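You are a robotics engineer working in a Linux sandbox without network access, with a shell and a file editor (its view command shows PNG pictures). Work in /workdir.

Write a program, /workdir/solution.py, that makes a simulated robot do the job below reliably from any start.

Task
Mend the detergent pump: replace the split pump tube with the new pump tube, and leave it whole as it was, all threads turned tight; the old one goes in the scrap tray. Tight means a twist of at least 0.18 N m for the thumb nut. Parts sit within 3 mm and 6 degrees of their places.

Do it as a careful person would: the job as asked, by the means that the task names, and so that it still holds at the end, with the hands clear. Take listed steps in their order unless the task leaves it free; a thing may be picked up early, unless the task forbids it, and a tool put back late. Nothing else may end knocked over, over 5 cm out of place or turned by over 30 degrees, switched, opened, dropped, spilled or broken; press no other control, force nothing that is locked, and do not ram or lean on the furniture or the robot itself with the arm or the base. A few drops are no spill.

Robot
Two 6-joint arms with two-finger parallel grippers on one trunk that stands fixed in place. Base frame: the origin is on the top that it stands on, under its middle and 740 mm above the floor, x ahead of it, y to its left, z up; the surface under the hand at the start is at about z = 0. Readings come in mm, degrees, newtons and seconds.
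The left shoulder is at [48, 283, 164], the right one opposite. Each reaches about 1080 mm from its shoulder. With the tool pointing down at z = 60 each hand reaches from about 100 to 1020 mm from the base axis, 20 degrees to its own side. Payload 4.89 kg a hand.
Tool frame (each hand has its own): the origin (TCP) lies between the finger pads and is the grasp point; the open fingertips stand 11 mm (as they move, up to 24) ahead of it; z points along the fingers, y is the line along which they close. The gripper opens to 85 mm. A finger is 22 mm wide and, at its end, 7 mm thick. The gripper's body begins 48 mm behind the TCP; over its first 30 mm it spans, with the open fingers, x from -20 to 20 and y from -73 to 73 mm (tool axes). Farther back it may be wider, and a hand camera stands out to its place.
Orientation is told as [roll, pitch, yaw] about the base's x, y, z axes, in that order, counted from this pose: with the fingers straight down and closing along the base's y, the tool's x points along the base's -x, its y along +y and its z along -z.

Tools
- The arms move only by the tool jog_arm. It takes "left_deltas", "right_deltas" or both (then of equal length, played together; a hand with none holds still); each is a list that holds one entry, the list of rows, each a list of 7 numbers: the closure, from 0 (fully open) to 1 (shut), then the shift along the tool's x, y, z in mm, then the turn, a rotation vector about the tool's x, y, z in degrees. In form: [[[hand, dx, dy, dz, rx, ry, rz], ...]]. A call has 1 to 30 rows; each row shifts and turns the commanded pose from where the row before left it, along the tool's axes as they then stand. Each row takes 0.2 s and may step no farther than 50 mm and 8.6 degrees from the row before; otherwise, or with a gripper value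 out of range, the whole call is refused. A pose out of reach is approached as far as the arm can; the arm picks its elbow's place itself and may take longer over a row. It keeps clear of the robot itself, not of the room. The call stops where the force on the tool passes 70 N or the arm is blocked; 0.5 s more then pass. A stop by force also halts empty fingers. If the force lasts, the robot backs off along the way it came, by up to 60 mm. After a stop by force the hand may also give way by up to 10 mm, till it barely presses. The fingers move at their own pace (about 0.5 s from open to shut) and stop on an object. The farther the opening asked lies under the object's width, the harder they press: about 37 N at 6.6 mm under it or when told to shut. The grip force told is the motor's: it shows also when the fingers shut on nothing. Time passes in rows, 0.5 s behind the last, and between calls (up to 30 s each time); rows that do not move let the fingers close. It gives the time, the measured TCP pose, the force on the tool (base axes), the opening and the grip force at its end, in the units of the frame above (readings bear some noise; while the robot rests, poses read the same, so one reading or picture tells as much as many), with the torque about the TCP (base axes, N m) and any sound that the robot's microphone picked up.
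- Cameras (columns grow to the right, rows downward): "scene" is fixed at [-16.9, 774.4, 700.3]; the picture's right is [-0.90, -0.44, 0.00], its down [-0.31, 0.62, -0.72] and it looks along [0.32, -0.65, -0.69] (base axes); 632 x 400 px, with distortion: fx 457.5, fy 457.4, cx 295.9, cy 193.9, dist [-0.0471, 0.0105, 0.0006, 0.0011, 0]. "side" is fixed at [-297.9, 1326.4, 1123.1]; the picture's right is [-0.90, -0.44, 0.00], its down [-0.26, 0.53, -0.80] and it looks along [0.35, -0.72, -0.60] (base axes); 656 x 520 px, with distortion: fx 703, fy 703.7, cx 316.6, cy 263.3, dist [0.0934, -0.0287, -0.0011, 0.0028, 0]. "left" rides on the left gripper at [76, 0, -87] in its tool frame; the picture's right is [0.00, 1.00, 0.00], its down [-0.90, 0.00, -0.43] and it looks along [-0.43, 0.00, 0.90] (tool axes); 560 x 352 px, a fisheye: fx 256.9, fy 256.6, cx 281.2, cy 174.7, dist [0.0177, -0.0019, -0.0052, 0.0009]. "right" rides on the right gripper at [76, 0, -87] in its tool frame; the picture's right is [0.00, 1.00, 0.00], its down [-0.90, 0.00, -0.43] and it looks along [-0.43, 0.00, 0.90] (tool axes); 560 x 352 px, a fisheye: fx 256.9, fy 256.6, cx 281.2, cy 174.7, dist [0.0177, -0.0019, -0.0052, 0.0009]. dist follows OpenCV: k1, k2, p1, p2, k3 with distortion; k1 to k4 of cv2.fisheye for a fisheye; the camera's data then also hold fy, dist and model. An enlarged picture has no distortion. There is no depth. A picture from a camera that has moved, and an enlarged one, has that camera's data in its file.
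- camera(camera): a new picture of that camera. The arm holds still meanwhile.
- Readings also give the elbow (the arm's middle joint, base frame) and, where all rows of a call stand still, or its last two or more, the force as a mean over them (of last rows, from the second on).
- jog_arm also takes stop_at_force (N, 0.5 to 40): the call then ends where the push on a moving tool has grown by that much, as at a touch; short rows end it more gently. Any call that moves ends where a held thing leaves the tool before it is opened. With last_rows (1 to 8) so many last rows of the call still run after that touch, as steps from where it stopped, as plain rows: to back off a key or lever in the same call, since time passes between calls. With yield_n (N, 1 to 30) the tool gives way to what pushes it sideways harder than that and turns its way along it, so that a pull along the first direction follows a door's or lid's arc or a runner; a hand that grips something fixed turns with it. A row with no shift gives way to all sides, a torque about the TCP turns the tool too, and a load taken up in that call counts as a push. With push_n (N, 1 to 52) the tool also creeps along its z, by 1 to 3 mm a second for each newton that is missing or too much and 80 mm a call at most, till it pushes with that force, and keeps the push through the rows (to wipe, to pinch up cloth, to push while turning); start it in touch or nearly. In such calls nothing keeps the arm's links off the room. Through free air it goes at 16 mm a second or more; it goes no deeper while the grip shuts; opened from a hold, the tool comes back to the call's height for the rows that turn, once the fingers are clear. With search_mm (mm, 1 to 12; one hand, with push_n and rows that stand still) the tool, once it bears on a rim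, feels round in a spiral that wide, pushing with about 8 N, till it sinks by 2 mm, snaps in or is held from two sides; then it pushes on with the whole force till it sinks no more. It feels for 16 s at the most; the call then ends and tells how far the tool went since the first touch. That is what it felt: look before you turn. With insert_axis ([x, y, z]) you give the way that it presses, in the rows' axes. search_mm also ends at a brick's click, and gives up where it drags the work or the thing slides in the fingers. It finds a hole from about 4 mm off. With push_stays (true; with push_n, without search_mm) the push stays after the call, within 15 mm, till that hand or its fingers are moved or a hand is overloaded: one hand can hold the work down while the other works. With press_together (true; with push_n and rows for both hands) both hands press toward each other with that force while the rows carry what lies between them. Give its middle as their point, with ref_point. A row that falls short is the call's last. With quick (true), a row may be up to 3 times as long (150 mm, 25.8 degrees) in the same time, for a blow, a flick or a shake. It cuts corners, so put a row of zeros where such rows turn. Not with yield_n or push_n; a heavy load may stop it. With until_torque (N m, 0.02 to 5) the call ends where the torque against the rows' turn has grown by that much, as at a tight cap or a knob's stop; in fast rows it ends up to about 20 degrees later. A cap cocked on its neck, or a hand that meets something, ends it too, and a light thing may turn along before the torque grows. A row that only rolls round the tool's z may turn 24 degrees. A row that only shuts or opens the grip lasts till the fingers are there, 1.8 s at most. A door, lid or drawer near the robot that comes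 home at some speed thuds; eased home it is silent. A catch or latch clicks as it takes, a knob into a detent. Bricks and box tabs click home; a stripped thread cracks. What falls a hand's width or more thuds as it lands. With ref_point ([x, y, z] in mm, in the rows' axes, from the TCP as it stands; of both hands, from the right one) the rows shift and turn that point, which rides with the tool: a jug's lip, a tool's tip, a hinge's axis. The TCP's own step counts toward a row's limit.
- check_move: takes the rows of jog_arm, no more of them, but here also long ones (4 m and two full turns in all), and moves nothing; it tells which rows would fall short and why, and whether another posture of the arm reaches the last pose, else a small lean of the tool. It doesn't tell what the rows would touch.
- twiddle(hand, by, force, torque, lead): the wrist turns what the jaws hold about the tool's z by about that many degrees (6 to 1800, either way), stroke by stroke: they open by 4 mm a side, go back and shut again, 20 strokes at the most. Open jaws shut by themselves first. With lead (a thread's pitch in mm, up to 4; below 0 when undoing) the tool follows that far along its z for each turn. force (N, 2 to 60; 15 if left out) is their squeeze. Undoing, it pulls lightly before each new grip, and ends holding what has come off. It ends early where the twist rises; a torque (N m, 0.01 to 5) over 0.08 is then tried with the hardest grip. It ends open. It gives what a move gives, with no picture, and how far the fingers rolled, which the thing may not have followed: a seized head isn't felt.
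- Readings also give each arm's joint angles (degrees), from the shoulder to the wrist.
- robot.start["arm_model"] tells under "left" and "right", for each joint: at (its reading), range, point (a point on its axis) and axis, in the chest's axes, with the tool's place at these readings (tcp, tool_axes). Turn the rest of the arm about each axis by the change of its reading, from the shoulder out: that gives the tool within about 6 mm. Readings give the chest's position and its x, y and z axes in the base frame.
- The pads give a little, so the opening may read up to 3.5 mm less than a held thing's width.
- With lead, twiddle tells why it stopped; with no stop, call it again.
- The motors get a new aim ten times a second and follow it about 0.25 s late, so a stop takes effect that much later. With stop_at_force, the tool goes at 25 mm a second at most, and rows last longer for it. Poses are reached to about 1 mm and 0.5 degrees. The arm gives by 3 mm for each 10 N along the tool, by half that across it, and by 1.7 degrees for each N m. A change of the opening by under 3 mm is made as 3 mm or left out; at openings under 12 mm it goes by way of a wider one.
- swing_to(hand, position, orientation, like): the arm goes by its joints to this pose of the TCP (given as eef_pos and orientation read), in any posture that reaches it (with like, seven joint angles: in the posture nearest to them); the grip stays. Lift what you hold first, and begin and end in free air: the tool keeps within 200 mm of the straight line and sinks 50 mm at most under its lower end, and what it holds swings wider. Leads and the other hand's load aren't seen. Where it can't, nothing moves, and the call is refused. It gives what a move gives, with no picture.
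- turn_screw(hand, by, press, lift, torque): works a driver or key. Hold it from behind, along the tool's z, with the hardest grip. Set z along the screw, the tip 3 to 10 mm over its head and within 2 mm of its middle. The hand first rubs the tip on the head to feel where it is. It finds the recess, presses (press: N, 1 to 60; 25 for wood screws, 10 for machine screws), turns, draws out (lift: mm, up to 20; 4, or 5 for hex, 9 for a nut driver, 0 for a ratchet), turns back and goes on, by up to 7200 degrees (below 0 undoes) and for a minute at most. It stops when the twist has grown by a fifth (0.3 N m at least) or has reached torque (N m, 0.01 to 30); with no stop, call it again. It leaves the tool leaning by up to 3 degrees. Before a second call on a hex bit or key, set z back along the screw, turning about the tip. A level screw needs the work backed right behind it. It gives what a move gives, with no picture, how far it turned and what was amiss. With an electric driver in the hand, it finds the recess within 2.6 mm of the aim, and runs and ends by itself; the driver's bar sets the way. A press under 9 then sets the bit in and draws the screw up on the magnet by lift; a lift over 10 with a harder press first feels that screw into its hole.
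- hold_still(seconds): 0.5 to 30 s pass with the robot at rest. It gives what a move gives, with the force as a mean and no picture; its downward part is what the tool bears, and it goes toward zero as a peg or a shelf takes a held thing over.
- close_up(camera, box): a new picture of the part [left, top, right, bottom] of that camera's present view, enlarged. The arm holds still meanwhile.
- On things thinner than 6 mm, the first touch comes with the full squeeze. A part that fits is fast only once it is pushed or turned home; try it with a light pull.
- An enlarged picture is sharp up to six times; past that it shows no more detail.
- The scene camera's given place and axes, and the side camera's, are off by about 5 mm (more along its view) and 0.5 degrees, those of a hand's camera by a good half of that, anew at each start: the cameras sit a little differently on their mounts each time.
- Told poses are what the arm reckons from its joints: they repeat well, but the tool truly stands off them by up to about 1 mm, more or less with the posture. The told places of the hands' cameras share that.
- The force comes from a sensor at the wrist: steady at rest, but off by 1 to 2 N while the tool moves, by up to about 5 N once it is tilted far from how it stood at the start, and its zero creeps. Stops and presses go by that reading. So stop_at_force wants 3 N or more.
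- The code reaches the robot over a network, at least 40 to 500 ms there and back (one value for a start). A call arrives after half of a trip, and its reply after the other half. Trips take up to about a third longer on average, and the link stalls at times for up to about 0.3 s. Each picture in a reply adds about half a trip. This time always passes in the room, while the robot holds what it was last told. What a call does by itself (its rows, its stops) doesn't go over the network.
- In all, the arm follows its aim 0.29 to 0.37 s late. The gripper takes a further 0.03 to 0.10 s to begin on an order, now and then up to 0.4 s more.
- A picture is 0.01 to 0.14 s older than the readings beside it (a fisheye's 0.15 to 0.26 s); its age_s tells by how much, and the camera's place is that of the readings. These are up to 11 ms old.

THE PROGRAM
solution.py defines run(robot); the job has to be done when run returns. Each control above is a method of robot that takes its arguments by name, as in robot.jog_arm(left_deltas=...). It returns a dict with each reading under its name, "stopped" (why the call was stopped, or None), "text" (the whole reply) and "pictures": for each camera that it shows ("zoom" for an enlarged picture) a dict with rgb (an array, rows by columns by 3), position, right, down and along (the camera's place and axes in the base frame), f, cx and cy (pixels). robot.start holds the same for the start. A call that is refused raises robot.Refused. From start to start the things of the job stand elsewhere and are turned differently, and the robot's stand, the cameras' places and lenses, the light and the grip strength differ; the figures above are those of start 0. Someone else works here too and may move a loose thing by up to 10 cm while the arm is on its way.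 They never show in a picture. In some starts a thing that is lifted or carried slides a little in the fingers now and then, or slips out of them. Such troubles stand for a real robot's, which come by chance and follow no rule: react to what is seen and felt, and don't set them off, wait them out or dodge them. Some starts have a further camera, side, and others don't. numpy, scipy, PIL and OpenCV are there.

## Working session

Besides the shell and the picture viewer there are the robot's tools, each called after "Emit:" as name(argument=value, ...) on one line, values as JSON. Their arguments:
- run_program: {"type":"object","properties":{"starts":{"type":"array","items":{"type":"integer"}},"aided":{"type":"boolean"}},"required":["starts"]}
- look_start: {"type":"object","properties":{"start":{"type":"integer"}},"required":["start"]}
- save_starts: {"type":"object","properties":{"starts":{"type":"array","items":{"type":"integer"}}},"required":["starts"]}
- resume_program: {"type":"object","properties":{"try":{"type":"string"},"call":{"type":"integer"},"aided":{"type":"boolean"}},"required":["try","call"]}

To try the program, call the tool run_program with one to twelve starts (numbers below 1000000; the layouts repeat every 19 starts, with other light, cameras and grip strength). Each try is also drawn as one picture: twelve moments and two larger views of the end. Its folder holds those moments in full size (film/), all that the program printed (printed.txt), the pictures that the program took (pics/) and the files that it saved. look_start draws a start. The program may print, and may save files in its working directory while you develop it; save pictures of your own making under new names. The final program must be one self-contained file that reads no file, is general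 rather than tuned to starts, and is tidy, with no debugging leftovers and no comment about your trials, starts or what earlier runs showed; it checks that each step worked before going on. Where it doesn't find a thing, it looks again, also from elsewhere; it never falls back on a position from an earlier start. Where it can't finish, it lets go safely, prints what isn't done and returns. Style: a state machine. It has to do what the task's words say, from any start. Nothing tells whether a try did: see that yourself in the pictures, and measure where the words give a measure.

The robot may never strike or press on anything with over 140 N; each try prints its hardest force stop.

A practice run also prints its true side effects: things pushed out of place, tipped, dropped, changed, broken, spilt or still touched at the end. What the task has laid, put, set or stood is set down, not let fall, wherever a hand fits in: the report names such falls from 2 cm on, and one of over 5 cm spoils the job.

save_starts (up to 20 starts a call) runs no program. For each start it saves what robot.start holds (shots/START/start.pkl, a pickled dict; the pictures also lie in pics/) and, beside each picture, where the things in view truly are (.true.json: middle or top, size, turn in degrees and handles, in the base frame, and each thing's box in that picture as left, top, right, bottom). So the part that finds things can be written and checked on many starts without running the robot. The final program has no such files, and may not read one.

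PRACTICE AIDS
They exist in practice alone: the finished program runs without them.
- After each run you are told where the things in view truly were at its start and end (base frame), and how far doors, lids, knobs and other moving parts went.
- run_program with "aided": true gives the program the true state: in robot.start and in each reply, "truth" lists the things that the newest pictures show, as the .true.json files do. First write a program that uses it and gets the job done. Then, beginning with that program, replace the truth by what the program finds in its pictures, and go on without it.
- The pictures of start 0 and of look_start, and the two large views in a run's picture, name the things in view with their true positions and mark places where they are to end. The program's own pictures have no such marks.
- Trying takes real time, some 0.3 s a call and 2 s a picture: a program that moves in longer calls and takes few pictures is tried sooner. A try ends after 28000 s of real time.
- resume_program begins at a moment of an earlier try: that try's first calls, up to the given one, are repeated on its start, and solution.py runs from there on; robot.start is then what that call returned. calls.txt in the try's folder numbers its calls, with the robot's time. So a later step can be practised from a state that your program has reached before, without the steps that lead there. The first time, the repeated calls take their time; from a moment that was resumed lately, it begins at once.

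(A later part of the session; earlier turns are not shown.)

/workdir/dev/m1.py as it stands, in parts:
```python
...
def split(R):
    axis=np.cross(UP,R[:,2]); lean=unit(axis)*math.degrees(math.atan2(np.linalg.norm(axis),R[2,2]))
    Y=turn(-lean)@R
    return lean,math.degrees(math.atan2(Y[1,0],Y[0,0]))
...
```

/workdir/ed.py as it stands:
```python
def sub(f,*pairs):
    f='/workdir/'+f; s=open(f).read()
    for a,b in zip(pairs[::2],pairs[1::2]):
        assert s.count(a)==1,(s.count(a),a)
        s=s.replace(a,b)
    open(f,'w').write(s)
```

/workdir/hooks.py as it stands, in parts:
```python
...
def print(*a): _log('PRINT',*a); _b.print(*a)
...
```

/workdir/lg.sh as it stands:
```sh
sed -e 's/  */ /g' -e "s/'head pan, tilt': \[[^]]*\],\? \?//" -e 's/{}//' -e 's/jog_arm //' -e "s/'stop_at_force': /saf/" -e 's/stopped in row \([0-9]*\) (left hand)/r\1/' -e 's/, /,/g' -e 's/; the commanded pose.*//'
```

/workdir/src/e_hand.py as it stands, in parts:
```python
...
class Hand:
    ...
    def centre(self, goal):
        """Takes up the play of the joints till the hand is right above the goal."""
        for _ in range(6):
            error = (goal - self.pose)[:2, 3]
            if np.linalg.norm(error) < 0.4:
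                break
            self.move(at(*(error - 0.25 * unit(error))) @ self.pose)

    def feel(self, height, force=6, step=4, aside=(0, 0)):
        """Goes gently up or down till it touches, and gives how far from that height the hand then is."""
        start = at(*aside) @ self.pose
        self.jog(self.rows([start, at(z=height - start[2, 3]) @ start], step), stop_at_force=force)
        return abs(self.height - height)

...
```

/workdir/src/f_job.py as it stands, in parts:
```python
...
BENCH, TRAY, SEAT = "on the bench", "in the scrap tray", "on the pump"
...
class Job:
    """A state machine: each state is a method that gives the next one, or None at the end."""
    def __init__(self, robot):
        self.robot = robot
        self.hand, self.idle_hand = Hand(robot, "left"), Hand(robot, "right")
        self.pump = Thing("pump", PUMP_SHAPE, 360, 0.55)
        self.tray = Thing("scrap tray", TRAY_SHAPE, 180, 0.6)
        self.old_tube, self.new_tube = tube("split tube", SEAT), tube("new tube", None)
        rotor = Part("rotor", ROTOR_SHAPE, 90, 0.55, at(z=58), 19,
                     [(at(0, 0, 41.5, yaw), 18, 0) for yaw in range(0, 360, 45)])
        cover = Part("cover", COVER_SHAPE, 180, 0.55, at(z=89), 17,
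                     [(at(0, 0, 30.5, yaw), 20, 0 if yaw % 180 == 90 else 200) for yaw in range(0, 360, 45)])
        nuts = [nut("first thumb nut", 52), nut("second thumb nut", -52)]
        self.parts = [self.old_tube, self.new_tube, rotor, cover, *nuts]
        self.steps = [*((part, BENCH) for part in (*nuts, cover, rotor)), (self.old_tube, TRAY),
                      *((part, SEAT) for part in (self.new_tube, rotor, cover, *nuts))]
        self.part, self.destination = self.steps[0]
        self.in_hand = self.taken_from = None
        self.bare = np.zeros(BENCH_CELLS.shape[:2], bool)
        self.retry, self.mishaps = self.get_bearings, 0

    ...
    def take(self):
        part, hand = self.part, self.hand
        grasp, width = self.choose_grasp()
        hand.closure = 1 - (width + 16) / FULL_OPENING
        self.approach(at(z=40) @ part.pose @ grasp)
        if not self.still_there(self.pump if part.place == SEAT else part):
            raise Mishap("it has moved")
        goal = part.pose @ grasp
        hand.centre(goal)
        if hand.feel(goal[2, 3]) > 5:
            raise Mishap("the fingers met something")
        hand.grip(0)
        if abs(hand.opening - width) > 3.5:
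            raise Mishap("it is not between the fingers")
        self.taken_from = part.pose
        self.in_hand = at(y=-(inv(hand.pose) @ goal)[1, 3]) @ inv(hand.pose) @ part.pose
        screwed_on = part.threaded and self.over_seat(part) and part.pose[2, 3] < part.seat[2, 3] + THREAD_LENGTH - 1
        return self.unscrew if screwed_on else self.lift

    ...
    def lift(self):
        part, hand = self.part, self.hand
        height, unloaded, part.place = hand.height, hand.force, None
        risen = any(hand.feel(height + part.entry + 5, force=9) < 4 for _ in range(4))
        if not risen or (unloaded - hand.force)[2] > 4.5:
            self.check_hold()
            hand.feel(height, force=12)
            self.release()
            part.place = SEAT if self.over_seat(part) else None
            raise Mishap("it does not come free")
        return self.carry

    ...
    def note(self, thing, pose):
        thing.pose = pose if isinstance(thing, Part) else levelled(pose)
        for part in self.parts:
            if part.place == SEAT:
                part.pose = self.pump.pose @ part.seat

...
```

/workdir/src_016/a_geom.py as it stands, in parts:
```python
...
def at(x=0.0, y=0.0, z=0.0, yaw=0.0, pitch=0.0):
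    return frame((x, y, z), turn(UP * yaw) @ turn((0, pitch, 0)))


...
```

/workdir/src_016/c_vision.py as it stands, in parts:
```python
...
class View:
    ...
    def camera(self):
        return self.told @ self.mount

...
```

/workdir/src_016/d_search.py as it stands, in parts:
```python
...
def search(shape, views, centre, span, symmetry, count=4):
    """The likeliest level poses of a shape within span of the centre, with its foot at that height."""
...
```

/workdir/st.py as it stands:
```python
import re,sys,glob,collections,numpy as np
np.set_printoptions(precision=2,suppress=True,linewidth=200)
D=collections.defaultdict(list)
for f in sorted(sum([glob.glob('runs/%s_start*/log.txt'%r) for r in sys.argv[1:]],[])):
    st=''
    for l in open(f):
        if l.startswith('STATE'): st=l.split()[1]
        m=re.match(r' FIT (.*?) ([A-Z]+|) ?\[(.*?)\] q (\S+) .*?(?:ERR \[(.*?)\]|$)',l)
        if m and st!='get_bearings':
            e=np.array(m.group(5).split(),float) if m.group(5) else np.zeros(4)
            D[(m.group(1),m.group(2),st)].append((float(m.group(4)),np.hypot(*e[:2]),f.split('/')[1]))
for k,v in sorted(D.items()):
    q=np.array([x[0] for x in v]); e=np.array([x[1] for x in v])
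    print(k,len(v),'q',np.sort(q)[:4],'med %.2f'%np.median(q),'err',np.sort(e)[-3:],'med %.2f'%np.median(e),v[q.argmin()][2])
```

```bash
cd /workdir && cat > lf.py <<'E'
import glob,re,sys,numpy as np,collections
D=collections.defaultdict(list)
for f in sorted(sum((glob.glob('runs/%s_*/log.txt'%r) for r in sys.argv[1:]),[])):
    state=None;last=None;free=None;first=True
    for l in open(f):
        if l.startswith('STATE'):
            state=l.split()[1]; part=' '.join(l.split()[2:-2]); first=True; continue
        m=re.search(r' F \[([^]]*)\]',l)
        if not m: continue
        F=np.array(eval(m.group(1)))
        if state=='take' and "'stop_at_force': 6" in l: free=last
        if state=='lift' and first:
            D[part.split()[-1]].append((free[2]-F[2],last[2]-F[2],f)); first=False
        last=F
for k,v in D.items():
    a=np.array([x[:2] for x in v]); print(k,len(a),'free-air ref: pct',np.percentile(a[:,0],[0,5,50,95,99,100]).round(1),' gripped ref',np.percentile(a[:,1],[0,5,50,95,99,100]).round(1))
    print('   ',[(round(x[0],1),x[2][5:-8]) for x in v if x[0]>2.8])
E
python3 lf.py 016 017 018 019 022; python3 st.py 022
```

```text
nut 191 free-air ref: pct [-0.7 -0.1  0.5  1.3  1.7  1.7]  gripped ref [-0.9 -0.5  0.3  1.2  1.5  1.7]
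    []
cover 139 free-air ref: pct [0.2 0.6 1.1 1.9 2.1 2.2]  gripped ref [0.4 0.9 1.6 3.4 5.2 5.8]
    []
rotor 135 free-air ref: pct [-0.6  0.   0.7  1.3  1.7  2. ]  gripped ref [-0.2  0.4  1.3  2.6  3.6  3.8]
    []
tube 173 free-air ref: pct [-1.1  0.1  0.8  1.5  1.7  2. ]  gripped ref [-0.5  0.5  1.2  1.9  2.5  2.6]
    []
('pump body', 'ANYHOW', 'calibrate') 48 q [0.21 0.24 0.24 0.25] med 0.38 err [32.11 32.74 32.74] med 19.88 022_start73
('pump body', 'FIXED', 'calibrate') 72 q [0.68 0.73 0.73 0.75] med 0.83 err [2.92 3.22 3.86] med 1.08 022_start75
('pump body', 'STANDING', 'calibrate') 72 q [0.76 0.77 0.78 0.78] med 0.83 err [2.92 3.22 3.86] med 1.08 022_start75
('pump body', 'STANDING', 'check_seat') 57 q [0.77 0.78 0.79 0.81] med 0.89 err [1.72 1.78 1.78] med 0.82 022_start69
('pump body', 'STANDING', 'find') 71 q [0.75 0.76 0.79 0.79] med 0.91 err [1.8  1.86 1.91] med 0.81 022_start74
('pump body', 'STANDING', 'insert') 57 q [0.68 0.68 0.71 0.74] med 0.89 err [1.66 1.86 2.02] med 0.91 022_start73
('pump body', 'STANDING', 'take') 60 q [0.66 0.69 0.71 0.71] med 0.89 err [1.7  1.86 2.06] med 0.86 022_start75
('pump body', 'STANDING', 'tighten') 22 q [0.8  0.83 0.83 0.84] med 0.90 err [1.7  1.73 1.97] med 0.77 022_start69
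('pump cover', 'ANYHOW', 'find') 42 q [0.   0.02 0.1  0.1 ] med 0.32 err [241.61 243.33 246.66] med 163.74 022_start78
('pump cover', 'HELD', 'carry') 115 q [0.34 0.35 0.35 0.37] med 0.63 err [6.44 6.93 6.99] med 1.94 022_start70
('pump cover', 'HELD', 'insert') 55 q [0.4  0.43 0.45 0.45] med 0.63 err [5.98 5.99 6.04] med 1.98 022_start79
('pump cover', 'SEATED', 'check_seat') 11 q [0.87 0.88 0.9  0.91] med 0.92 err [1.4  1.49 1.66] med 1.12 022_start73
('pump cover', 'STANDING', 'find') 13 q [0.08 0.9  0.91 0.94] med 0.96 err [ 1.87  1.88 58.69] med 0.98 022_start78
('pump cover', 'STANDING', 'take') 21 q [0.04 0.89 0.9  0.9 ] med 0.96 err [ 1.68  1.68 64.55] med 0.92 022_start71
('pump rotor', 'HELD', 'carry') 120 q [0.38 0.44 0.44 0.44] med 0.60 err [9.41 9.53 9.6 ] med 4.82 022_start71
('pump rotor', 'HELD', 'insert') 60 q [0.37 0.38 0.42 0.43] med 0.60 err [8.91 8.95 9.2 ] med 4.62 022_start73
('pump rotor', 'SEATED', 'check_seat') 12 q [0.83 0.84 0.84 0.85] med 0.88 err [1.28 1.3  1.35] med 0.93 022_start71
('pump rotor', 'STANDING', 'find') 12 q [0.81 0.81 0.82 0.83] med 0.86 err [1.2  1.3  1.72] med 1.06 022_start71
('pump rotor', 'STANDING', 'take') 12 q [0.86 0.87 0.87 0.87] med 0.88 err [1.36 1.4  1.41] med 0.93 022_start73
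('scrap tray', 'STANDING', 'check_tray') 12 q [1. 1. 1. 1.] med 1.00 err [1.43 1.6  1.75] med 1.10 022_start69
('scrap tray', 'STANDING', 'discard') 12 q [0.95 0.98 0.99 0.99] med 1.00 err [1.3  1.3  1.55] med 1.21 022_start72
('scrap tray', 'STANDING', 'review') 11 q [0.99 0.99 1.   1.  ] med 1.00 err [1.5  1.6  1.61] med 1.02 022_start73
('thumb nut', 'HELD', 'carry') 230 q [0.33 0.39 0.4  0.42] med 0.91 err [4.34 4.5  4.58] med 1.51 022_start70
('thumb nut', 'HELD', 'insert') 110 q [0.58 0.59 0.61 0.61] med 0.94 err [3.83 3.92 4.17] med 1.40 022_start74
('thumb nut', 'SEATED', 'check_seat') 22 q [0.76 0.82 0.85 0.89] med 0.93 err [1.62 1.8  2.27] med 0.90 022_start75
('thumb nut', 'STANDING', 'find') 22 q [0.96 0.97 0.97 0.99] med 1.00 err [1.66 1.8  2.01] med 0.79 022_start80
('thumb nut', 'STANDING', 'take') 22 q [0.97 0.97 0.99 0.99] med 1.00 err [1.44 1.53 1.73] med 0.84 022_start69
('tube', 'ANYHOW', 'find') 47 q [0.   0.   0.   0.09] med 0.43 err [196.18 203.35 216.39] med 10.41 022_start69
('tube', 'HELD', 'carry') 160 q [0.09 0.11 0.14 0.14] med 0.51 err [11.41 11.89 12.82] med 4.02 022_start70
('tube', 'HELD', 'insert') 60 q [0.16 0.18 0.22 0.23] med 0.46 err [ 9.63  9.81 10.76] med 4.31 022_start72
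('tube', 'SEATED', 'check_seat') 12 q [0.49 0.54 0.58 0.59] med 0.61 err [1.22 1.24 1.39] med 1.06 022_start71
('tube', 'STANDING', 'check_tray') 12 q [0.77 0.77 0.78 0.79] med 0.83 err [1.8  1.84 2.06] med 1.34 022_start69
('tube', 'STANDING', 'find') 9 q [0.05 0.83 0.87 0.87] med 0.92 err [ 1.53  1.91 66.2 ] med 1.14 022_start69
('tube', 'STANDING', 'review') 11 q [0.76 0.78 0.79 0.79] med 0.83 err [1.7  2.12 2.25] med 1.02 022_start71
('tube', 'STANDING', 'take') 22 q [0.06 0.1  0.8  0.83] med 0.93 err [ 2.66 26.45 66.24] med 0.92 022_start69
```

```bash
cd /workdir && cat ed.py && python3 - <<'E'
from ed import sub
sub('f_job.py',
"        self.in_hand = self.taken_from = None\n","        self.in_hand = self.taken_from = self.empty_force = None\n",
"""        hand.centre(goal)
        if hand.feel(goal[2, 3]) > 5:""","""        hand.centre(goal)
        self.empty_force = hand.force
        if hand.feel(goal[2, 3]) > 5:""",
"        height, unloaded, part.place = hand.height, hand.force, None\n","        height, part.place = hand.height, None\n",
"(unloaded - hand.force)[2] > 4.5","(self.empty_force - hand.force)[2] > 4.5")
E
python3 build.py; n=$(grep -n "Trouble in carry (cover)" runs/022_start71/log.txt | head -1 | cut -d: -f1); sed -n "$((n-8)),$((n+32))p" runs/022_start71/log.txt | sh lg.sh | cut -c1-200; grep -n "" runs/022_start78/calls.txt | sed -n 250,258p | cut -c1-150
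```

```text
def sub(f,*pairs):
    f='/workdir/'+f; s=open(f).read()
    for a,b in zip(pairs[::2],pairs[1::2]):
        assert s.count(a)==1,(s.count(a),a)
        s=s.replace(a,b)
    open(f,'w').write(s)
UNUSED LOCAL search {'score'}
longest line 122
1070 lines
 #268 t 805.4 [278.1,179.4,70.2] [-0.1,0.0,-29.7] F [0.5,-0.8,-0.1] M [0.1,0.07,-0.01] w 35.6 0.0 J6 -6.3 
 #269 t 807.0 [277.8,180.3,70.1] [-0.1,0.0,-29.6] F [0.5,-0.8,-0.2] M [0.12,0.07,0.0] w 35.6 0.1 J6 -6.5 
 #270 {saf6} t 810.0 [278.2,179.9,30.1] [-0.1,0.1,-29.7] F [0.6,-0.8,0.1] M [0.12,0.1,0.0] w 35.6 0.0 J6 -6.5 
 #271 t 811.3 [278.2,179.9,30.2] [-0.2,0.0,-29.6] F [0.7,-0.9,0.3] M [0.09,0.1,0.01] w 20.0 36.4 J6 -6.5 
STATE lift cover real 1411
 #272 {saf9} t 813.6 [277.8,180.4,52.1] [-0.1,0.1,-29.6] F [0.6,-0.7,-1.0] M [0.09,0.08,-0.02] w 20.0 36.4 J6 -6.5 
STATE carry cover real 1416
 #273 t 815.3 [277.6,180.7,130.6] [-0.1,0.0,-29.6] F [0.5,-0.9,-0.5] M [0.12,0.08,-0.04] w 0.0 29.3 J6 -6.5 STOP r5: the held thing left the tool
PRINT Trouble in carry (cover): it slipped out of the fingers
STATE recover cover real 1419
 #274 t 816.6 [277.7,180.7,130.5] [-0.1,0.0,-29.7] F [0.7,-0.7,-0.5] M [0.1,0.11,-0.04] w 8.1 0.0 J6 -6.5 
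 #275 {saf12} t 819.5 [277.5,180.6,165.6] [-0.1,0.0,-29.7] F [0.6,-0.5,-0.7] M [0.06,0.1,-0.02] w 8.1 0.2 J6 -6.5 
 #276 t 821.0 [277.5,180.6,165.6] [-0.1,0.1,-29.7] F [0.5,-0.5,-0.5] M [0.06,0.08,-0.02] w 8.1 0.1 J6 -6.5 
STATE find cover real 1427
 #277 t 824.3 [265.2,-30.9,199.2] [0.0,-0.4,-49.8] F [0.7,-0.3,-0.4] M [0.04,0.11,-0.03] w 85.3 0.0 J6 0.0 
 #279 close_up {'camera': 'left','box': [162,0,386,224]}
 FIT pump body STANDING [279] q 0.91 [ 259.8 -17.8 0. -121.8 0. 0. ] moved [-0.1 0.2 0. 0. -0. -0. ] ERR [ 0.1 0.1 -0.5 0.2] tilt 0
 #280 t 828.1 [289.9,160.4,155.4] [0.0,0.2,-58.6] F [0.5,-0.9,0.2] M [0.13,0.06,-0.02] w 85.3 0.0 J6 -32.7 
 #282 close_up {'camera': 'left','box': [184,21,375,211]}
 #283 t 832.4 [300.3,184.2,155.0] [-0.1,0.2,11.7] F [0.7,-0.6,-0.2] M [0.08,0.11,-0.01] w 85.3 0.0 J6 32.6 
 #285 close_up {'camera': 'left','box': [186,20,375,208]}
 FIT pump cover ANYHOW [282,285] q 0.93 [ 280.3 183.8 0.4 -119.6 -0. -0.4] moved [-4.7 0.1 0.4 0.2 0.3 0.2] ERR [-0.7 0.8 0.4 0.4] tilt 0
STATE take cover real 1453
 #287 t 836.7 [279.7,183.4,155.4] [0.3,-0.2,-29.4] F [1.1,-0.7,-0.1] M [0.11,0.17,-0.01] w 35.6 0.2 J6 -6.6 
 #288 {saf8} t 841.2 [280.1,184.3,70.1] [0.3,-0.2,-29.4] F [0.8,-0.8,-0.1] M [0.11,0.12,-0.01] w 35.6 0.1 J6 -6.7 
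 #290 close_up {'camera': 'left','box': [158,57,403,301]}
 FIT pump cover STANDING [290] q 0.04 [ 282.9 186.3 0.4 -121.9 -0. -0.4] moved [-3.5 1. -0. -2.3 0. 0. ] ERR [61.9 18.3 0.4 -1.9] tilt 0
PRINT Trouble in take (cover): it has moved
STATE recover cover real 1470
 #291 t 843.3 [280.1,184.2,70.2] [0.3,-0.2,-29.9] F [0.8,-0.6,0.0] M [0.08,0.11,-0.01] w 43.7 0.1 J6 -7.2 
 #292 {saf12} t 846.2 [280.0,184.3,105.3] [0.3,-0.2,-29.9] F [0.7,-0.9,-0.7] M [0.13,0.11,-0.03] w 43.7 0.1 J6 -7.2 
 #293 t 848.0 [280.2,184.3,154.6] [0.3,-0.2,-29.9] F [0.5,-1.0,-0.3] M [0.12,0.08,-0.02] w 43.7 0.0 J6 -7.2 
STATE find cover real 1479
 #294 t 851.1 [265.1,-31.9,198.2] [0.0,-0.1,-49.6] F [0.8,-0.5,-0.4] M [0.07,0.14,-0.03] w 85.3 0.0 J6 0.4 
 #296 close_up {'camera': 'left','box': [163,0,387,225]}
 FIT pump body STANDING [296] q 0.92 [ 259.9 -17.9 -0. -121.8 0. 0. ] moved [ 0. 0.1 -0. -0. -0. 0. ] ERR [ 0.2 0.1 -0.5 0.2] tilt 0
 #297 t 854.8 [292.7,165.2,155.7] [0.0,0.1,-57.6] F [0.2,-0.9,-0.3] M [0.11,0.03,-0.02] w 85.3 0.1 J6 -32.8 
 #299 close_up {'camera': 'left','box': [184,21,375,212]}
 #300 t 859.2 [303.0,188.4,155.5] [-0.2,0.0,12.7] F [0.6,-0.7,-0.4] M [0.1,0.09,-0.03] w 85.3 0.0 J6 32.6 
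 #302 close_up {'camera': 'left','box': [187,19,375,207]}
 FIT pump cover ANYHOW [299,302] q 0.02 [ 281.9 182.9 0.4 -115. -0.4 -0.6] moved [-0. 1.8 0. 4.6 0.4 -0.2] ERR [60.9 14.9 0.4 5. ] tilt 0
250:250 809.1 s close_up
251:251 809.7 s check_move
252:252 813.0 s jog_arm
253:253 814.3 s jog_arm
254:254 815.7 s jog_arm
255:255 818.7 s jog_arm
256:256 820.8 s jog_arm
257:257 824.2 s jog_arm
258:258 824.6 s close_upTraceback (most recent call last):
  File "<stdin>", line 2, in <module>
  File "/workdir/ed.py", line 2, in sub
    f='/workdir/'+f; s=open(f).read()
                       ~~~~^^^
FileNotFoundError: [Errno 2] No such file or directory: '/workdir/f_job.py'
```

```bash
cd /workdir && python3 - <<'E'
from ed import sub
sub('src/f_job.py',
"        self.in_hand = self.taken_from = None\n","        self.in_hand = self.taken_from = self.empty_force = None\n",
"""        hand.centre(goal)
        if hand.feel(goal[2, 3]) > 5:""","""        hand.centre(goal)
        self.empty_force = hand.force
        if hand.feel(goal[2, 3]) > 5:""",
"        height, unloaded, part.place = hand.height, hand.force, None\n","        height, part.place = hand.height, None\n",
"(unloaded - hand.force)[2] > 4.5","(self.empty_force - hand.force)[2] > 4.5")
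E
python3 build.py; grep -n "empty_force" solution.py
```

```text
UNUSED LOCAL search {'score'}
longest line 122
1071 lines
551:        self.in_hand = self.taken_from = self.empty_force = None
626:        self.empty_force = hand.force
649:        if not risen or (self.empty_force - hand.force)[2] > 4.5:
```

Emit:
run_program(starts=[78,81,82,83,84,85,86,87,88,89,90,91], aided=true)

```text
start 78: the program ran to its end; ended at 1350 s after 388 calls; force stops 0; side effects: none; picture: runs/023_start78/film.png
truly, at the start (base frame, mm): pump body middle [328.0, 63.0, 53.0], turned -96.0 degrees; new pump tube middle [315.0, 391.0, 24.0], turned -5.0 degrees; pump rotor middle [343.0, 61.0, 73.0], turned -96.0 degrees; pump cover middle [343.0, 61.0, 100.0], turned -96.0 degrees; thumb nut middle [348.0, 113.0, 103.0], turned -96.0 degrees; thumb nut middle [338.0, 9.0, 103.0], turned -96.0 degrees; split pump tube middle [320.0, 63.0, 74.0], turned -96.0 degrees; scrap top [343.0, -217.0, 4.0], turned -97.0 degrees; pump leaflet middle [575.0, 73.0, 133.0], turned -89.0 degrees; scrap tray middle [343.0, -217.0, 15.0], turned -97.0 degrees; spares board middle [340.0, 341.0, 4.0], turned -86.0 degrees
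truly, at the end (base frame, mm): pump body middle [326.0, 65.0, 53.0], turned -95.0 degrees; new pump tube middle [317.0, 66.0, 74.0], turned -95.0 degrees; pump rotor middle [341.0, 64.0, 73.0], turned -95.0 degrees; pump cover middle [341.0, 63.0, 100.0], turned -95.0 degrees; thumb nut middle [345.0, 116.0, 103.0], turned -23.0 degrees; thumb nut middle [336.0, 12.0, 103.0], turned -125.0 degrees; split pump tube middle [335.0, -216.0, 20.0], turned -97.0 degrees; scrap top [343.0, -217.0, 4.0], turned -97.0 degrees; pump leaflet middle [575.0, 73.0, 133.0], turned -89.0 degrees; spares board middle [340.0, 341.0, 4.0], turned -86.0 degrees; scrap tray middle [343.0, -217.0, 15.0], turned -97.0 degrees

start 81: the program ran to its end; ended at 1263 s after 415 calls; force stops 0; side effects: none; picture: runs/023_start81/film.png
truly, at the start (base frame, mm): pump body middle [319.0, -7.0, 53.0], turned -96.0 degrees; new pump tube middle [270.0, 354.0, 24.0], turned 176.0 degrees; pump rotor middle [334.0, -9.0, 73.0], turned -96.0 degrees; pump cover middle [334.0, -9.0, 100.0], turned -96.0 degrees; thumb nut middle [340.0, 43.0, 103.0], turned -96.0 degrees; thumb nut middle [329.0, -60.0, 103.0], turned -96.0 degrees; split pump tube middle [311.0, -6.0, 74.0], turned -96.0 degrees; scrap top [340.0, -188.0, 4.0], turned -85.0 degrees; pump leaflet middle [585.0, 34.0, 133.0], turned -83.0 degrees; scrap tray middle [340.0, -188.0, 15.0], turned -85.0 degrees; spares board middle [339.0, 390.0, 4.0], turned -84.0 degrees
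truly, at the end (base frame, mm): pump body middle [317.0, -5.0, 53.0], turned -94.0 degrees; new pump tube middle [309.0, -4.0, 74.0], turned -94.0 degrees; pump rotor middle [333.0, -6.0, 73.0], turned -95.0 degrees; pump cover middle [333.0, -7.0, 100.0], turned -94.0 degrees; thumb nut middle [336.0, 46.0, 103.0], turned -130.0 degrees; thumb nut middle [329.0, -58.0, 103.0], turned -134.0 degrees; split pump tube middle [332.0, -188.0, 20.0], turned -85.0 degrees; scrap top [340.0, -188.0, 4.0], turned -85.0 degrees; pump leaflet middle [585.0, 34.0, 133.0], turned -83.0 degrees; scrap tray middle [340.0, -188.0, 15.0], turned -85.0 degrees; spares board middle [339.0, 390.0, 4.0], turned -84.0 degrees

start 82: the program ran to its end; ended at 1269 s after 411 calls; force stops 0; side effects: none; picture: runs/023_start82/film.png
truly, at the start (base frame, mm): pump body middle [329.0, 114.0, 53.0], turned -100.0 degrees; new pump tube middle [211.0, 372.0, 24.0], turned -132.0 degrees; pump rotor middle [344.0, 112.0, 73.0], turned -100.0 degrees; pump cover middle [344.0, 112.0, 100.0], turned -100.0 degrees; thumb nut middle [353.0, 163.0, 103.0], turned -100.0 degrees; thumb nut middle [335.0, 60.0, 103.0], turned -100.0 degrees; split pump tube middle [321.0, 116.0, 74.0], turned -100.0 degrees; scrap top [299.0, -241.0, 4.0], turned -80.0 degrees; pump leaflet middle [527.0, 61.0, 133.0], turned -91.0 degrees; scrap tray middle [299.0, -241.0, 15.0], turned -80.0 degrees; spares board middle [273.0, 323.0, 4.0], turned -80.0 degrees
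truly, at the end (base frame, mm): pump body middle [325.0, 116.0, 53.0], turned -99.0 degrees; new pump tube middle [317.0, 117.0, 74.0], turned -99.0 degrees; pump rotor middle [340.0, 113.0, 73.0], turned -99.0 degrees; pump cover middle [341.0, 113.0, 100.0], turned -99.0 degrees; thumb nut middle [348.0, 165.0, 103.0], turned -109.0 degrees; thumb nut middle [332.0, 62.0, 103.0], turned -33.0 degrees; split pump tube middle [291.0, -242.0, 20.0], turned -80.0 degrees; scrap top [299.0, -241.0, 4.0], turned -80.0 degrees; pump leaflet middle [527.0, 61.0, 133.0], turned -91.0 degrees; spares board middle [273.0, 323.0, 4.0], turned -80.0 degrees

start 83: the program ran to its end; ended at 1302 s after 416 calls; force stops 0; side effects: none; picture: runs/023_start83/film.png
truly, at the start (base frame, mm): pump body middle [261.0, 111.0, 53.0], turned -90.0 degrees; new pump tube middle [230.0, 361.0, 24.0], turned -119.0 degrees; pump rotor middle [276.0, 111.0, 73.0], turned -90.0 degrees; pump cover middle [276.0, 111.0, 100.0], turned -90.0 degrees; thumb nut middle [276.0, 163.0, 103.0], turned -90.0 degrees; thumb nut middle [276.0, 59.0, 103.0], turned -90.0 degrees; split pump tube middle [252.0, 111.0, 74.0], turned -90.0 degrees; scrap top [334.0, -213.0, 4.0], turned -116.0 degrees; pump leaflet middle [608.0, 70.0, 133.0], turned -90.0 degrees; spares board middle [332.0, 361.0, 4.0], turned -93.0 degrees; scrap tray middle [334.0, -213.0, 15.0], turned -116.0 degrees
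truly, at the end (base frame, mm): pump body middle [256.0, 111.0, 53.0], turned -89.0 degrees; new pump tube middle [247.0, 110.0, 74.0], turned -89.0 degrees; pump rotor middle [271.0, 111.0, 73.0], turned -89.0 degrees; pump cover middle [271.0, 110.0, 100.0], turned -88.0 degrees; thumb nut middle [270.0, 163.0, 103.0], turned -114.0 degrees; thumb nut middle [273.0, 59.0, 103.0], turned -6.0 degrees; split pump tube middle [328.0, -209.0, 20.0], turned -116.0 degrees; scrap top [334.0, -213.0, 4.0], turned -116.0 degrees; pump leaflet middle [608.0, 70.0, 133.0], turned -90.0 degrees; spares board middle [332.0, 361.0, 4.0], turned -93.0 degrees; scrap tray middle [334.0, -213.0, 15.0], turned -116.0 degrees

start 84: the program ran to its end; ended at 1353 s after 428 calls; force stops 0; side effects: none; picture: runs/023_start84/film.png
truly, at the start (base frame, mm): pump body middle [357.0, 39.0, 53.0], turned -113.0 degrees; new pump tube middle [288.0, 363.0, 24.0], turned -97.0 degrees; pump rotor middle [370.0, 34.0, 73.0], turned -113.0 degrees; pump cover middle [370.0, 34.0, 100.0], turned -113.0 degrees; thumb nut middle [390.0, 82.0, 103.0], turned -113.0 degrees; thumb nut middle [350.0, -14.0, 103.0], turned -113.0 degrees; split pump tube middle [349.0, 43.0, 74.0], turned -113.0 degrees; scrap top [320.0, -231.0, 4.0], turned -94.0 degrees; pump leaflet middle [590.0, 59.0, 133.0], turned -90.0 degrees; scrap tray middle [320.0, -231.0, 15.0], turned -94.0 degrees; spares board middle [330.0, 381.0, 4.0], turned -88.0 degrees
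truly, at the end (base frame, mm): pump body middle [353.0, 41.0, 53.0], turned -112.0 degrees; new pump tube middle [345.0, 44.0, 74.0], turned -112.0 degrees; pump rotor middle [367.0, 35.0, 73.0], turned -112.0 degrees; pump cover middle [367.0, 34.0, 100.0], turned -112.0 degrees; thumb nut middle [387.0, 83.0, 103.0], turned -55.0 degrees; thumb nut middle [348.0, -13.0, 103.0], turned -159.0 degrees; split pump tube middle [311.0, -229.0, 20.0], turned -95.0 degrees; scrap top [320.0, -231.0, 4.0], turned -94.0 degrees; pump leaflet middle [590.0, 59.0, 133.0], turned -90.0 degrees; spares board middle [330.0, 381.0, 4.0], turned -88.0 degrees

start 85: the program ran to its end; ended at 1244 s after 407 calls; force stops 0; side effects: none; picture: runs/023_start85/film.png
truly, at the start (base frame, mm): pump body middle [261.0, 145.0, 53.0], turned -97.0 degrees; new pump tube middle [239.0, 437.0, 24.0], turned -42.0 degrees; pump rotor middle [276.0, 143.0, 73.0], turned -97.0 degrees; pump cover middle [276.0, 143.0, 100.0], turned -97.0 degrees; thumb nut middle [282.0, 195.0, 103.0], turned -97.0 degrees; thumb nut middle [270.0, 91.0, 103.0], turned -97.0 degrees; split pump tube middle [253.0, 146.0, 74.0], turned -97.0 degrees; scrap top [324.0, -144.0, 4.0], turned -81.0 degrees; pump leaflet middle [597.0, 204.0, 133.0], turned -87.0 degrees; scrap tray middle [324.0, -144.0, 15.0], turned -81.0 degrees
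truly, at the end (base frame, mm): pump body middle [258.0, 145.0, 53.0], turned -97.0 degrees; new pump tube middle [250.0, 146.0, 74.0], turned -97.0 degrees; pump rotor middle [273.0, 143.0, 73.0], turned -97.0 degrees; pump cover middle [273.0, 142.0, 100.0], turned -97.0 degrees; thumb nut middle [279.0, 195.0, 103.0], turned -30.0 degrees; thumb nut middle [267.0, 92.0, 103.0], turned -131.0 degrees; split pump tube middle [314.0, -145.0, 20.0], turned -81.0 degrees; scrap top [324.0, -144.0, 4.0], turned -81.0 degrees; pump leaflet middle [597.0, 204.0, 133.0], turned -87.0 degrees; scrap tray middle [324.0, -144.0, 15.0], turned -81.0 degrees; spares board middle [322.0, 370.0, 4.0], turned -101.0 degrees

start 86: the program ran to its end; ended at 1231 s after 399 calls; force stops 0; side effects: none; picture: runs/023_start86/film.png
truly, at the start (base frame, mm): pump body middle [258.0, -44.0, 53.0], turned -62.0 degrees; new pump tube middle [284.0, 341.0, 24.0], turned 65.0 degrees; pump rotor middle [271.0, -37.0, 73.0], turned -62.0 degrees; pump cover middle [271.0, -37.0, 100.0], turned -62.0 degrees; thumb nut middle [247.0, 10.0, 103.0], turned -62.0 degrees; thumb nut middle [295.0, -83.0, 103.0], turned -62.0 degrees; split pump tube middle [250.0, -48.0, 74.0], turned -62.0 degrees; scrap top [316.0, -272.0, 4.0], turned -61.0 degrees; pump leaflet middle [613.0, 48.0, 133.0], turned -87.0 degrees; scrap tray middle [316.0, -272.0, 15.0], turned -61.0 degrees; spares board middle [335.0, 341.0, 4.0], turned -80.0 degrees
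truly, at the end (base frame, mm): pump body middle [255.0, -41.0, 53.0], turned -63.0 degrees; new pump tube middle [248.0, -45.0, 74.0], turned -63.0 degrees; pump rotor middle [269.0, -35.0, 73.0], turned -62.0 degrees; pump cover middle [269.0, -34.0, 100.0], turned -62.0 degrees; thumb nut middle [245.0, 12.0, 103.0], turned -37.0 degrees; thumb nut middle [293.0, -81.0, 103.0], turned -114.0 degrees; split pump tube middle [308.0, -276.0, 20.0], turned -62.0 degrees; scrap top [316.0, -272.0, 4.0], turned -61.0 degrees; pump leaflet middle [613.0, 48.0, 133.0], turned -87.0 degrees; spares board middle [335.0, 341.0, 4.0], turned -80.0 degrees

start 87: the program ran to its end; ended at 1326 s after 437 calls; force stops 0; side effects: none; picture: runs/023_start87/film.png
truly, at the start (base frame, mm): pump body middle [359.0, 1.0, 53.0], turned -112.0 degrees; new pump tube middle [276.0, 406.0, 24.0], turned -112.0 degrees; pump rotor middle [373.0, -4.0, 73.0], turned -112.0 degrees; pump cover middle [373.0, -4.0, 100.0], turned -112.0 degrees; thumb nut middle [393.0, 44.0, 103.0], turned -112.0 degrees; thumb nut middle [353.0, -52.0, 103.0], turned -112.0 degrees; split pump tube middle [351.0, 5.0, 74.0], turned -112.0 degrees; scrap top [319.0, -229.0, 4.0], turned -118.0 degrees; pump leaflet middle [581.0, 14.0, 133.0], turned -83.0 degrees; scrap tray middle [319.0, -229.0, 15.0], turned -118.0 degrees; spares board middle [330.0, 381.0, 4.0], turned -93.0 degrees
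truly, at the end (base frame, mm): pump body middle [355.0, 3.0, 53.0], turned -112.0 degrees; new pump tube middle [347.0, 5.0, 74.0], turned -113.0 degrees; pump rotor middle [369.0, -3.0, 73.0], turned -112.0 degrees; pump cover middle [369.0, -4.0, 100.0], turned -112.0 degrees; thumb nut middle [389.0, 45.0, 103.0], turned -139.0 degrees; thumb nut middle [349.0, -51.0, 103.0], turned -130.0 degrees; split pump tube middle [312.0, -224.0, 20.0], turned -118.0 degrees; scrap top [319.0, -229.0, 4.0], turned -118.0 degrees; pump leaflet middle [581.0, 14.0, 133.0], turned -83.0 degrees; spares board middle [330.0, 381.0, 4.0], turned -93.0 degrees
Trouble in take (rotor): it has moved

start 88: the program ran to its end; ended at 1254 s after 439 calls; force stops 0; side effects: none; picture: runs/023_start88/film.png
truly, at the start (base frame, mm): pump body middle [291.0, 10.0, 53.0], turned -67.0 degrees; new pump tube middle [258.0, 414.0, 24.0], turned 1.0 degrees; pump rotor middle [304.0, 16.0, 73.0], turned -67.0 degrees; pump cover middle [304.0, 16.0, 100.0], turned -67.0 degrees; thumb nut middle [284.0, 63.0, 103.0], turned -67.0 degrees; thumb nut middle [325.0, -32.0, 103.0], turned -67.0 degrees; split pump tube middle [283.0, 6.0, 74.0], turned -67.0 degrees; scrap top [383.0, -222.0, 4.0], turned -61.0 degrees; pump leaflet middle [590.0, 137.0, 133.0], turned -99.0 degrees; scrap tray middle [383.0, -222.0, 15.0], turned -61.0 degrees; spares board middle [328.0, 392.0, 4.0], turned -86.0 degrees
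truly, at the end (base frame, mm): pump body middle [290.0, 11.0, 53.0], turned -66.0 degrees; new pump tube middle [282.0, 7.0, 74.0], turned -67.0 degrees; pump rotor middle [303.0, 16.0, 73.0], turned -67.0 degrees; pump cover middle [303.0, 15.0, 100.0], turned -66.0 degrees; thumb nut middle [283.0, 64.0, 103.0], turned -92.0 degrees; thumb nut middle [324.0, -31.0, 103.0], turned -101.0 degrees; split pump tube middle [374.0, -226.0, 20.0], turned -62.0 degrees; scrap top [383.0, -222.0, 4.0], turned -61.0 degrees; pump leaflet middle [590.0, 137.0, 133.0], turned -99.0 degrees; spares board middle [328.0, 392.0, 4.0], turned -86.0 degrees; scrap tray middle [383.0, -222.0, 15.0], turned -61.0 degrees

start 89: the program ran to its end; ended at 1447 s after 500 calls; force stops 0; side effects: none; picture: runs/023_start89/film.png
truly, at the start (base frame, mm): pump body middle [313.0, 8.0, 53.0], turned -111.0 degrees; new pump tube middle [265.0, 389.0, 24.0], turned -45.0 degrees; pump rotor middle [327.0, 3.0, 73.0], turned -111.0 degrees; pump cover middle [327.0, 3.0, 100.0], turned -111.0 degrees; thumb nut middle [346.0, 51.0, 103.0], turned -111.0 degrees; thumb nut middle [308.0, -46.0, 103.0], turned -111.0 degrees; split pump tube middle [305.0, 11.0, 74.0], turned -111.0 degrees; scrap top [318.0, -188.0, 4.0], turned -80.0 degrees; pump leaflet middle [592.0, 150.0, 133.0], turned -92.0 degrees; spares board middle [331.0, 340.0, 4.0], turned -102.0 degrees
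truly, at the end (base frame, mm): pump body middle [308.0, 11.0, 53.0], turned -113.0 degrees; new pump tube middle [300.0, 14.0, 74.0], turned -113.0 degrees; pump rotor middle [321.0, 5.0, 73.0], turned -113.0 degrees; pump cover middle [322.0, 4.0, 100.0], turned -113.0 degrees; thumb nut middle [342.0, 53.0, 103.0], turned 174.0 degrees; thumb nut middle [301.0, -42.0, 103.0], turned -172.0 degrees; split pump tube middle [308.0, -190.0, 20.0], turned -79.0 degrees; scrap top [318.0, -188.0, 4.0], turned -80.0 degrees; pump leaflet middle [592.0, 150.0, 133.0], turned -92.0 degrees; spares board middle [331.0, 340.0, 4.0], turned -102.0 degrees; scrap tray middle [318.0, -188.0, 15.0], turned -80.0 degrees
Trouble in set_aside (new tube): it slipped out of the fingers
Trouble in take (first thumb nut): it is not between the fingers

start 90: the program ran to its end; ended at 1366 s after 430 calls; force stops 0; side effects: none; picture: runs/023_start90/film.png
truly, at the start (base frame, mm): pump body middle [248.0, -12.0, 53.0], turned -122.0 degrees; new pump tube middle [291.0, 364.0, 24.0], turned 6.0 degrees; pump rotor middle [261.0, -20.0, 73.0], turned -122.0 degrees; pump cover middle [261.0, -20.0, 100.0], turned -122.0 degrees; thumb nut middle [289.0, 23.0, 103.0], turned -122.0 degrees; thumb nut middle [233.0, -64.0, 103.0], turned -122.0 degrees; split pump tube middle [241.0, -8.0, 74.0], turned -122.0 degrees; scrap top [398.0, -242.0, 4.0], turned -120.0 degrees; pump leaflet middle [591.0, 132.0, 133.0], turned -92.0 degrees; scrap tray middle [398.0, -242.0, 15.0], turned -120.0 degrees; spares board middle [323.0, 346.0, 4.0], turned -102.0 degrees
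truly, at the end (base frame, mm): pump body middle [246.0, -9.0, 53.0], turned -122.0 degrees; new pump tube middle [238.0, -5.0, 74.0], turned -122.0 degrees; pump rotor middle [258.0, -17.0, 73.0], turned -122.0 degrees; pump cover middle [258.0, -18.0, 100.0], turned -123.0 degrees; thumb nut middle [286.0, 27.0, 103.0], turned 164.0 degrees; thumb nut middle [231.0, -61.0, 103.0], turned -144.0 degrees; split pump tube middle [392.0, -237.0, 20.0], turned -121.0 degrees; scrap top [398.0, -242.0, 4.0], turned -120.0 degrees; pump leaflet middle [591.0, 132.0, 133.0], turned -92.0 degrees; spares board middle [323.0, 346.0, 4.0], turned -102.0 degrees
Trouble in lift (cover): it slipped out of the fingers

start 91: the program ran to its end; ended at 1299 s after 427 calls; force stops 0; side effects: none; picture: runs/023_start91/film.png
truly, at the start (base frame, mm): pump body middle [307.0, 92.0, 53.0], turned -113.0 degrees; new pump tube middle [241.0, 419.0, 24.0], turned -36.0 degrees; pump rotor middle [321.0, 86.0, 73.0], turned -113.0 degrees; pump cover middle [321.0, 86.0, 100.0], turned -113.0 degrees; thumb nut middle [341.0, 134.0, 103.0], turned -113.0 degrees; thumb nut middle [301.0, 38.0, 103.0], turned -113.0 degrees; split pump tube middle [299.0, 96.0, 74.0], turned -113.0 degrees; scrap top [323.0, -205.0, 4.0], turned -65.0 degrees; pump leaflet middle [599.0, 17.0, 133.0], turned -99.0 degrees; spares board middle [326.0, 369.0, 4.0], turned -89.0 degrees; scrap tray middle [323.0, -205.0, 15.0], turned -65.0 degrees
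truly, at the end (base frame, mm): pump body middle [304.0, 95.0, 53.0], turned -113.0 degrees; new pump tube middle [296.0, 98.0, 74.0], turned -113.0 degrees; pump rotor middle [317.0, 89.0, 73.0], turned -113.0 degrees; pump cover middle [317.0, 89.0, 100.0], turned -113.0 degrees; thumb nut middle [338.0, 137.0, 103.0], turned -115.0 degrees; thumb nut middle [297.0, 41.0, 103.0], turned -105.0 degrees; split pump tube middle [316.0, -208.0, 20.0], turned -65.0 degrees; scrap top [323.0, -205.0, 4.0], turned -65.0 degrees; pump leaflet middle [599.0, 17.0, 133.0], turned -99.0 degrees; spares board middle [326.0, 369.0, 4.0], turned -89.0 degrees; scrap tray middle [323.0, -205.0, 15.0], turned -65.0 degrees
```

```bash
cd /workdir && for s in 89 90; do n=$(grep -n "slipped" runs/023_start$s/log.txt | head -1 | cut -d: -f1); sed -n "$((n-17)),$((n+1))p" runs/023_start$s/log.txt | sh lg.sh | cut -c1-170; echo ------; done
cat > res78.py <<'E'
def _prep(self):
    old,new,rotor,cover,n1,n2=self.parts
    old.place=TRAY; old.pose=at(358,-218,4,-97); new.place=SEAT
    cover.place=BENCH; cover.pose=at(158.5,134.6,0,-135)
    n1.place=n2.place=BENCH; n1.pose=at(353,-88,0); n2.pose=at(384,205,0)
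    self.tray.pose=at(343,-217,0,-97); self.note(self.pump,at(341.6,63.9,0,-95.7))
    self.steps=[(cover,SEAT)]; self.part,self.destination=self.steps[0]
    return self.calibrate
_prep.__name__='prepare'; Job.prepare=_prep
E
python3 build.py res78.py
```

```text
 #178 close_up {'camera': 'left','box': [197,187,362,352]}
 FIT tube STANDING [178] q 0.93 [281.4 404.4 7. -44.9 -1. 0.6] moved [-0.4 0.4 -0. -0.2 0. 0. ] ERR [-0.2 -1.2 0.5 0.1] tilt 1
 #179 t 642.1 [248.5,371.4,89.5] [-0.5,34.0,44.8] F [0.4,-0.5,2.2] M [0.2,-0.01,0.0] w 40.8 0.2 J6 6.1 
 #180 {saf6} t 645.3 [248.5,371.1,50.0] [-0.5,34.1,44.8] F [0.5,0.0,2.8] M [0.17,-0.04,0.02] w 40.8 0.0 J6 6.1 
 #181 t 646.5 [248.5,371.0,50.0] [-0.5,34.1,44.8] F [0.5,0.2,3.0] M [0.15,-0.02,0.02] w 24.0 40.5 J6 6.1 
STATE lift new tube real 983
 #182 {saf9} t 649.6 [248.3,370.9,87.7] [-0.5,34.0,44.8] F [-0.1,0.2,1.8] M [0.09,-0.06,0.06] w 24.0 41.2 J6 6.1 
STATE carry new tube real 987
 #183 t 651.1 [248.0,370.6,100.8] [-0.5,34.1,44.8] F [0.5,-0.4,1.8] M [0.17,0.02,-0.02] w 24.0 40.9 J6 6.1 
 #185 close_up {'camera': 'left','box': [171,139,384,352]}
 FIT tube HELD [185] q 0.43 [281.4 404. 57.7 -44.7 -0.3 0. ] moved [-0.2 0.4 -0.1 0.2 0.9 0. ] ERR [-0.2 -0.6 0.2 0.3] tilt 1
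 FIT tube HELD [185] q 0.22 [284. 406.8 64.4 -44.6 6. -6.2] moved [-0.2 -0.7 -3.5 0.3 -0.3 0.1] ERR [2.3 2.2 6.9 0.4] tilt 1
 FIT tube HELD [185] q 0.22 [277.2 399.6 50.6 -44.9 -6.8 6.4] moved [-0.1 -0.2 2.1 0.1 1.8 -0.1] ERR [-4.5 -5. -6.9 0.1] tilt 1
 FIT tube HELD [185] q 0.10 [286.6 408.9 76.3 -44.5 13.1 -13.3] moved [ 0.3 -0.2 -2.4 0.2 -0.2 0. ] ERR [ 5. 4.3 18.8 0.5] tilt 1
 FIT tube HELD [185] q 0.10 [271.6 394. 40.5 -45. -13.8 13.8] moved [-0.2 -0.1 0. 0. 1.6 0.3] ERR [-10. -10.6 -17. -0. ] tilt 1
STATE set_aside new tube real 993
 #187 t 655.7 [251.9,196.6,132.2] [-0.1,33.6,-15.1] F [-0.4,0.6,2.1] M [-0.18,-0.2,0.06] w 0.0 27.6 J6 3.9 STOP r15: the held thing left the tool
PRINT Trouble in set_aside (new tube): it slipped out of the fingers
STATE recover new tube real 998
------
 #75 {saf8} t 489.1 [354.3,92.3,55.7] [0.2,0.2,-89.9] F [0.0,0.5,1.6] M [-0.06,0.03,0.02] w 25.5 37.5 J6 -59.4 
 #76 {saf4} t 492.5 [354.8,92.2,26.1] [0.2,0.2,-89.9] F [-0.4,0.0,1.8] M [-0.04,-0.09,0.01] w 25.5 37.9 J6 -59.4 STOP r14: the force on the tool changed by as much as was
 #77 t 493.9 [354.6,92.2,26.1] [0.2,0.2,-89.9] F [-0.7,0.1,1.0] M [-0.01,-0.07,0.02] w 40.1 0.0 J6 -59.4 
 #78 t 496.0 [354.5,91.6,155.0] [0.2,0.2,-89.9] F [-0.2,-0.1,0.5] M [0.0,-0.02,0.0] w 40.1 0.1 J6 -59.3 
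STATE advance second thumb nut real 737
STATE find cover real 737
 #79 t 499.1 [264.0,-34.2,197.8] [0.3,0.2,-50.3] F [-0.3,0.8,1.1] M [-0.11,-0.01,0.01] w 84.7 0.0 J6 0.1 
 #81 close_up {'camera': 'left','box': [165,5,383,224]}
 FIT pump body STANDING [81] q 0.77 [ 259.4 -17.1 -0. -122.1 -0. -0. ] moved [-3.4 -1.8 -0. 1.5 0. -0. ] ERR [-0.3 0.9 -0.5 -0.1] tilt 0
STATE take cover real 744
 #83 t 502.6 [259.6,-17.3,159.6] [-0.3,-0.1,-32.1] F [-0.4,-0.8,0.6] M [0.11,-0.06,0.01] w 36.0 0.1 J6 17.0 
 #85 close_up {'camera': 'left','box': [168,27,396,255]}
 FIT pump body STANDING [85] q 0.89 [ 259.5 -17.3 0. -122.1 0. 0. ] moved [ 0.1 0.2 0. 0. -0. 0. ] ERR [-0.2 0.7 -0.5 -0.1] tilt 0
 #86 {saf6} t 506.6 [259.7,-16.9,120.0] [-0.3,-0.1,-32.1] F [-0.5,0.2,1.3] M [-0.03,-0.05,0.02] w 36.0 0.1 J6 17.0 
 #87 t 507.9 [259.7,-16.9,120.2] [-0.3,-0.1,-32.1] F [-0.6,-0.2,2.0] M [0.09,-0.08,0.02] w 20.1 37.9 J6 17.0 
STATE lift cover real 754
 #88 {saf9} t 510.1 [259.2,-16.6,141.9] [-0.3,-0.1,-32.1] F [0.1,0.1,0.1] M [-0.01,0.04,0.01] w 0.0 31.0 J6 17.0 STOP r7: the held thing left the tool
PRINT Trouble in lift (cover): it slipped out of the fingers
STATE recover cover real 757
------
UNUSED LOCAL search {'score'}
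longest line 122
1081 lines
```

Emit:
resume_program(try="022_start78", call=256, aided=true)

```text
start 78: the program crashed; ended at 821 s after 0 calls; force stops 0; side effects: none; picture: runs/024_start78/film.png
truly, at the start (base frame, mm): pump body middle [328.0, 63.0, 53.0], turned -96.0 degrees; new pump tube middle [315.0, 391.0, 24.0], turned -5.0 degrees; pump rotor middle [343.0, 61.0, 73.0], turned -96.0 degrees; pump cover middle [343.0, 61.0, 100.0], turned -96.0 degrees; thumb nut middle [348.0, 113.0, 103.0], turned -96.0 degrees; thumb nut middle [338.0, 9.0, 103.0], turned -96.0 degrees; split pump tube middle [320.0, 63.0, 74.0], turned -96.0 degrees; scrap top [343.0, -217.0, 4.0], turned -97.0 degrees; pump leaflet middle [575.0, 73.0, 133.0], turned -89.0 degrees; scrap tray middle [343.0, -217.0, 15.0], turned -97.0 degrees; spares board middle [340.0, 341.0, 4.0], turned -86.0 degrees
truly, at the end (base frame, mm): pump body middle [327.0, 64.0, 53.0], turned -95.0 degrees; new pump tube middle [318.0, 65.0, 74.0], turned -95.0 degrees; pump rotor middle [341.0, 63.0, 73.0], turned -95.0 degrees; pump cover middle [124.0, 183.0, 11.0], turned -135.0 degrees; thumb nut middle [353.0, -88.0, 9.0], turned -7.0 degrees; thumb nut middle [384.0, 205.0, 9.0], turned -78.0 degrees; split pump tube middle [335.0, -215.0, 20.0], turned -97.0 degrees; scrap top [343.0, -217.0, 4.0], turned -97.0 degrees; spares board middle [340.0, 341.0, 4.0], turned -86.0 degrees; pump leaflet middle [575.0, 73.0, 133.0], turned -89.0 degrees; scrap tray middle [343.0, -217.0, 15.0], turned -97.0 degrees
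Traceback (most recent call last):
  File "solution.py", line 1067, in run
    _S['t0']=_t.time(); _S['job']=Job(_Spy(robot))
                                  ~~~^^^^^^^^^^^^^
  File "solution.py", line 538, in __init__
    self.hand, self.idle_hand = Hand(robot, "left"), Hand(robot, "right")
                                ~~~~^^^^^^^^^^^^^^^
  File "solution.py", line 336, in __init__
    self.sight = View(robot.start["pictures"][side], self.pose, FULL_OPENING, self.mount)
                      ~~~~~~~~~~~~~~~~~~~~~~~^^^^^^
KeyError: 'left'
```

```bash
cd /workdir && cat >> res78.py <<'E'
_run0=run
def run(robot):
    for side in ('left','right'): robot.start['pictures'][side]=robot.camera(camera=side)['pictures'][side]
    _run0(robot)
E
python3 build.py res78.py
```

```text
UNUSED LOCAL search {'score'}
longest line 122
1085 lines
```

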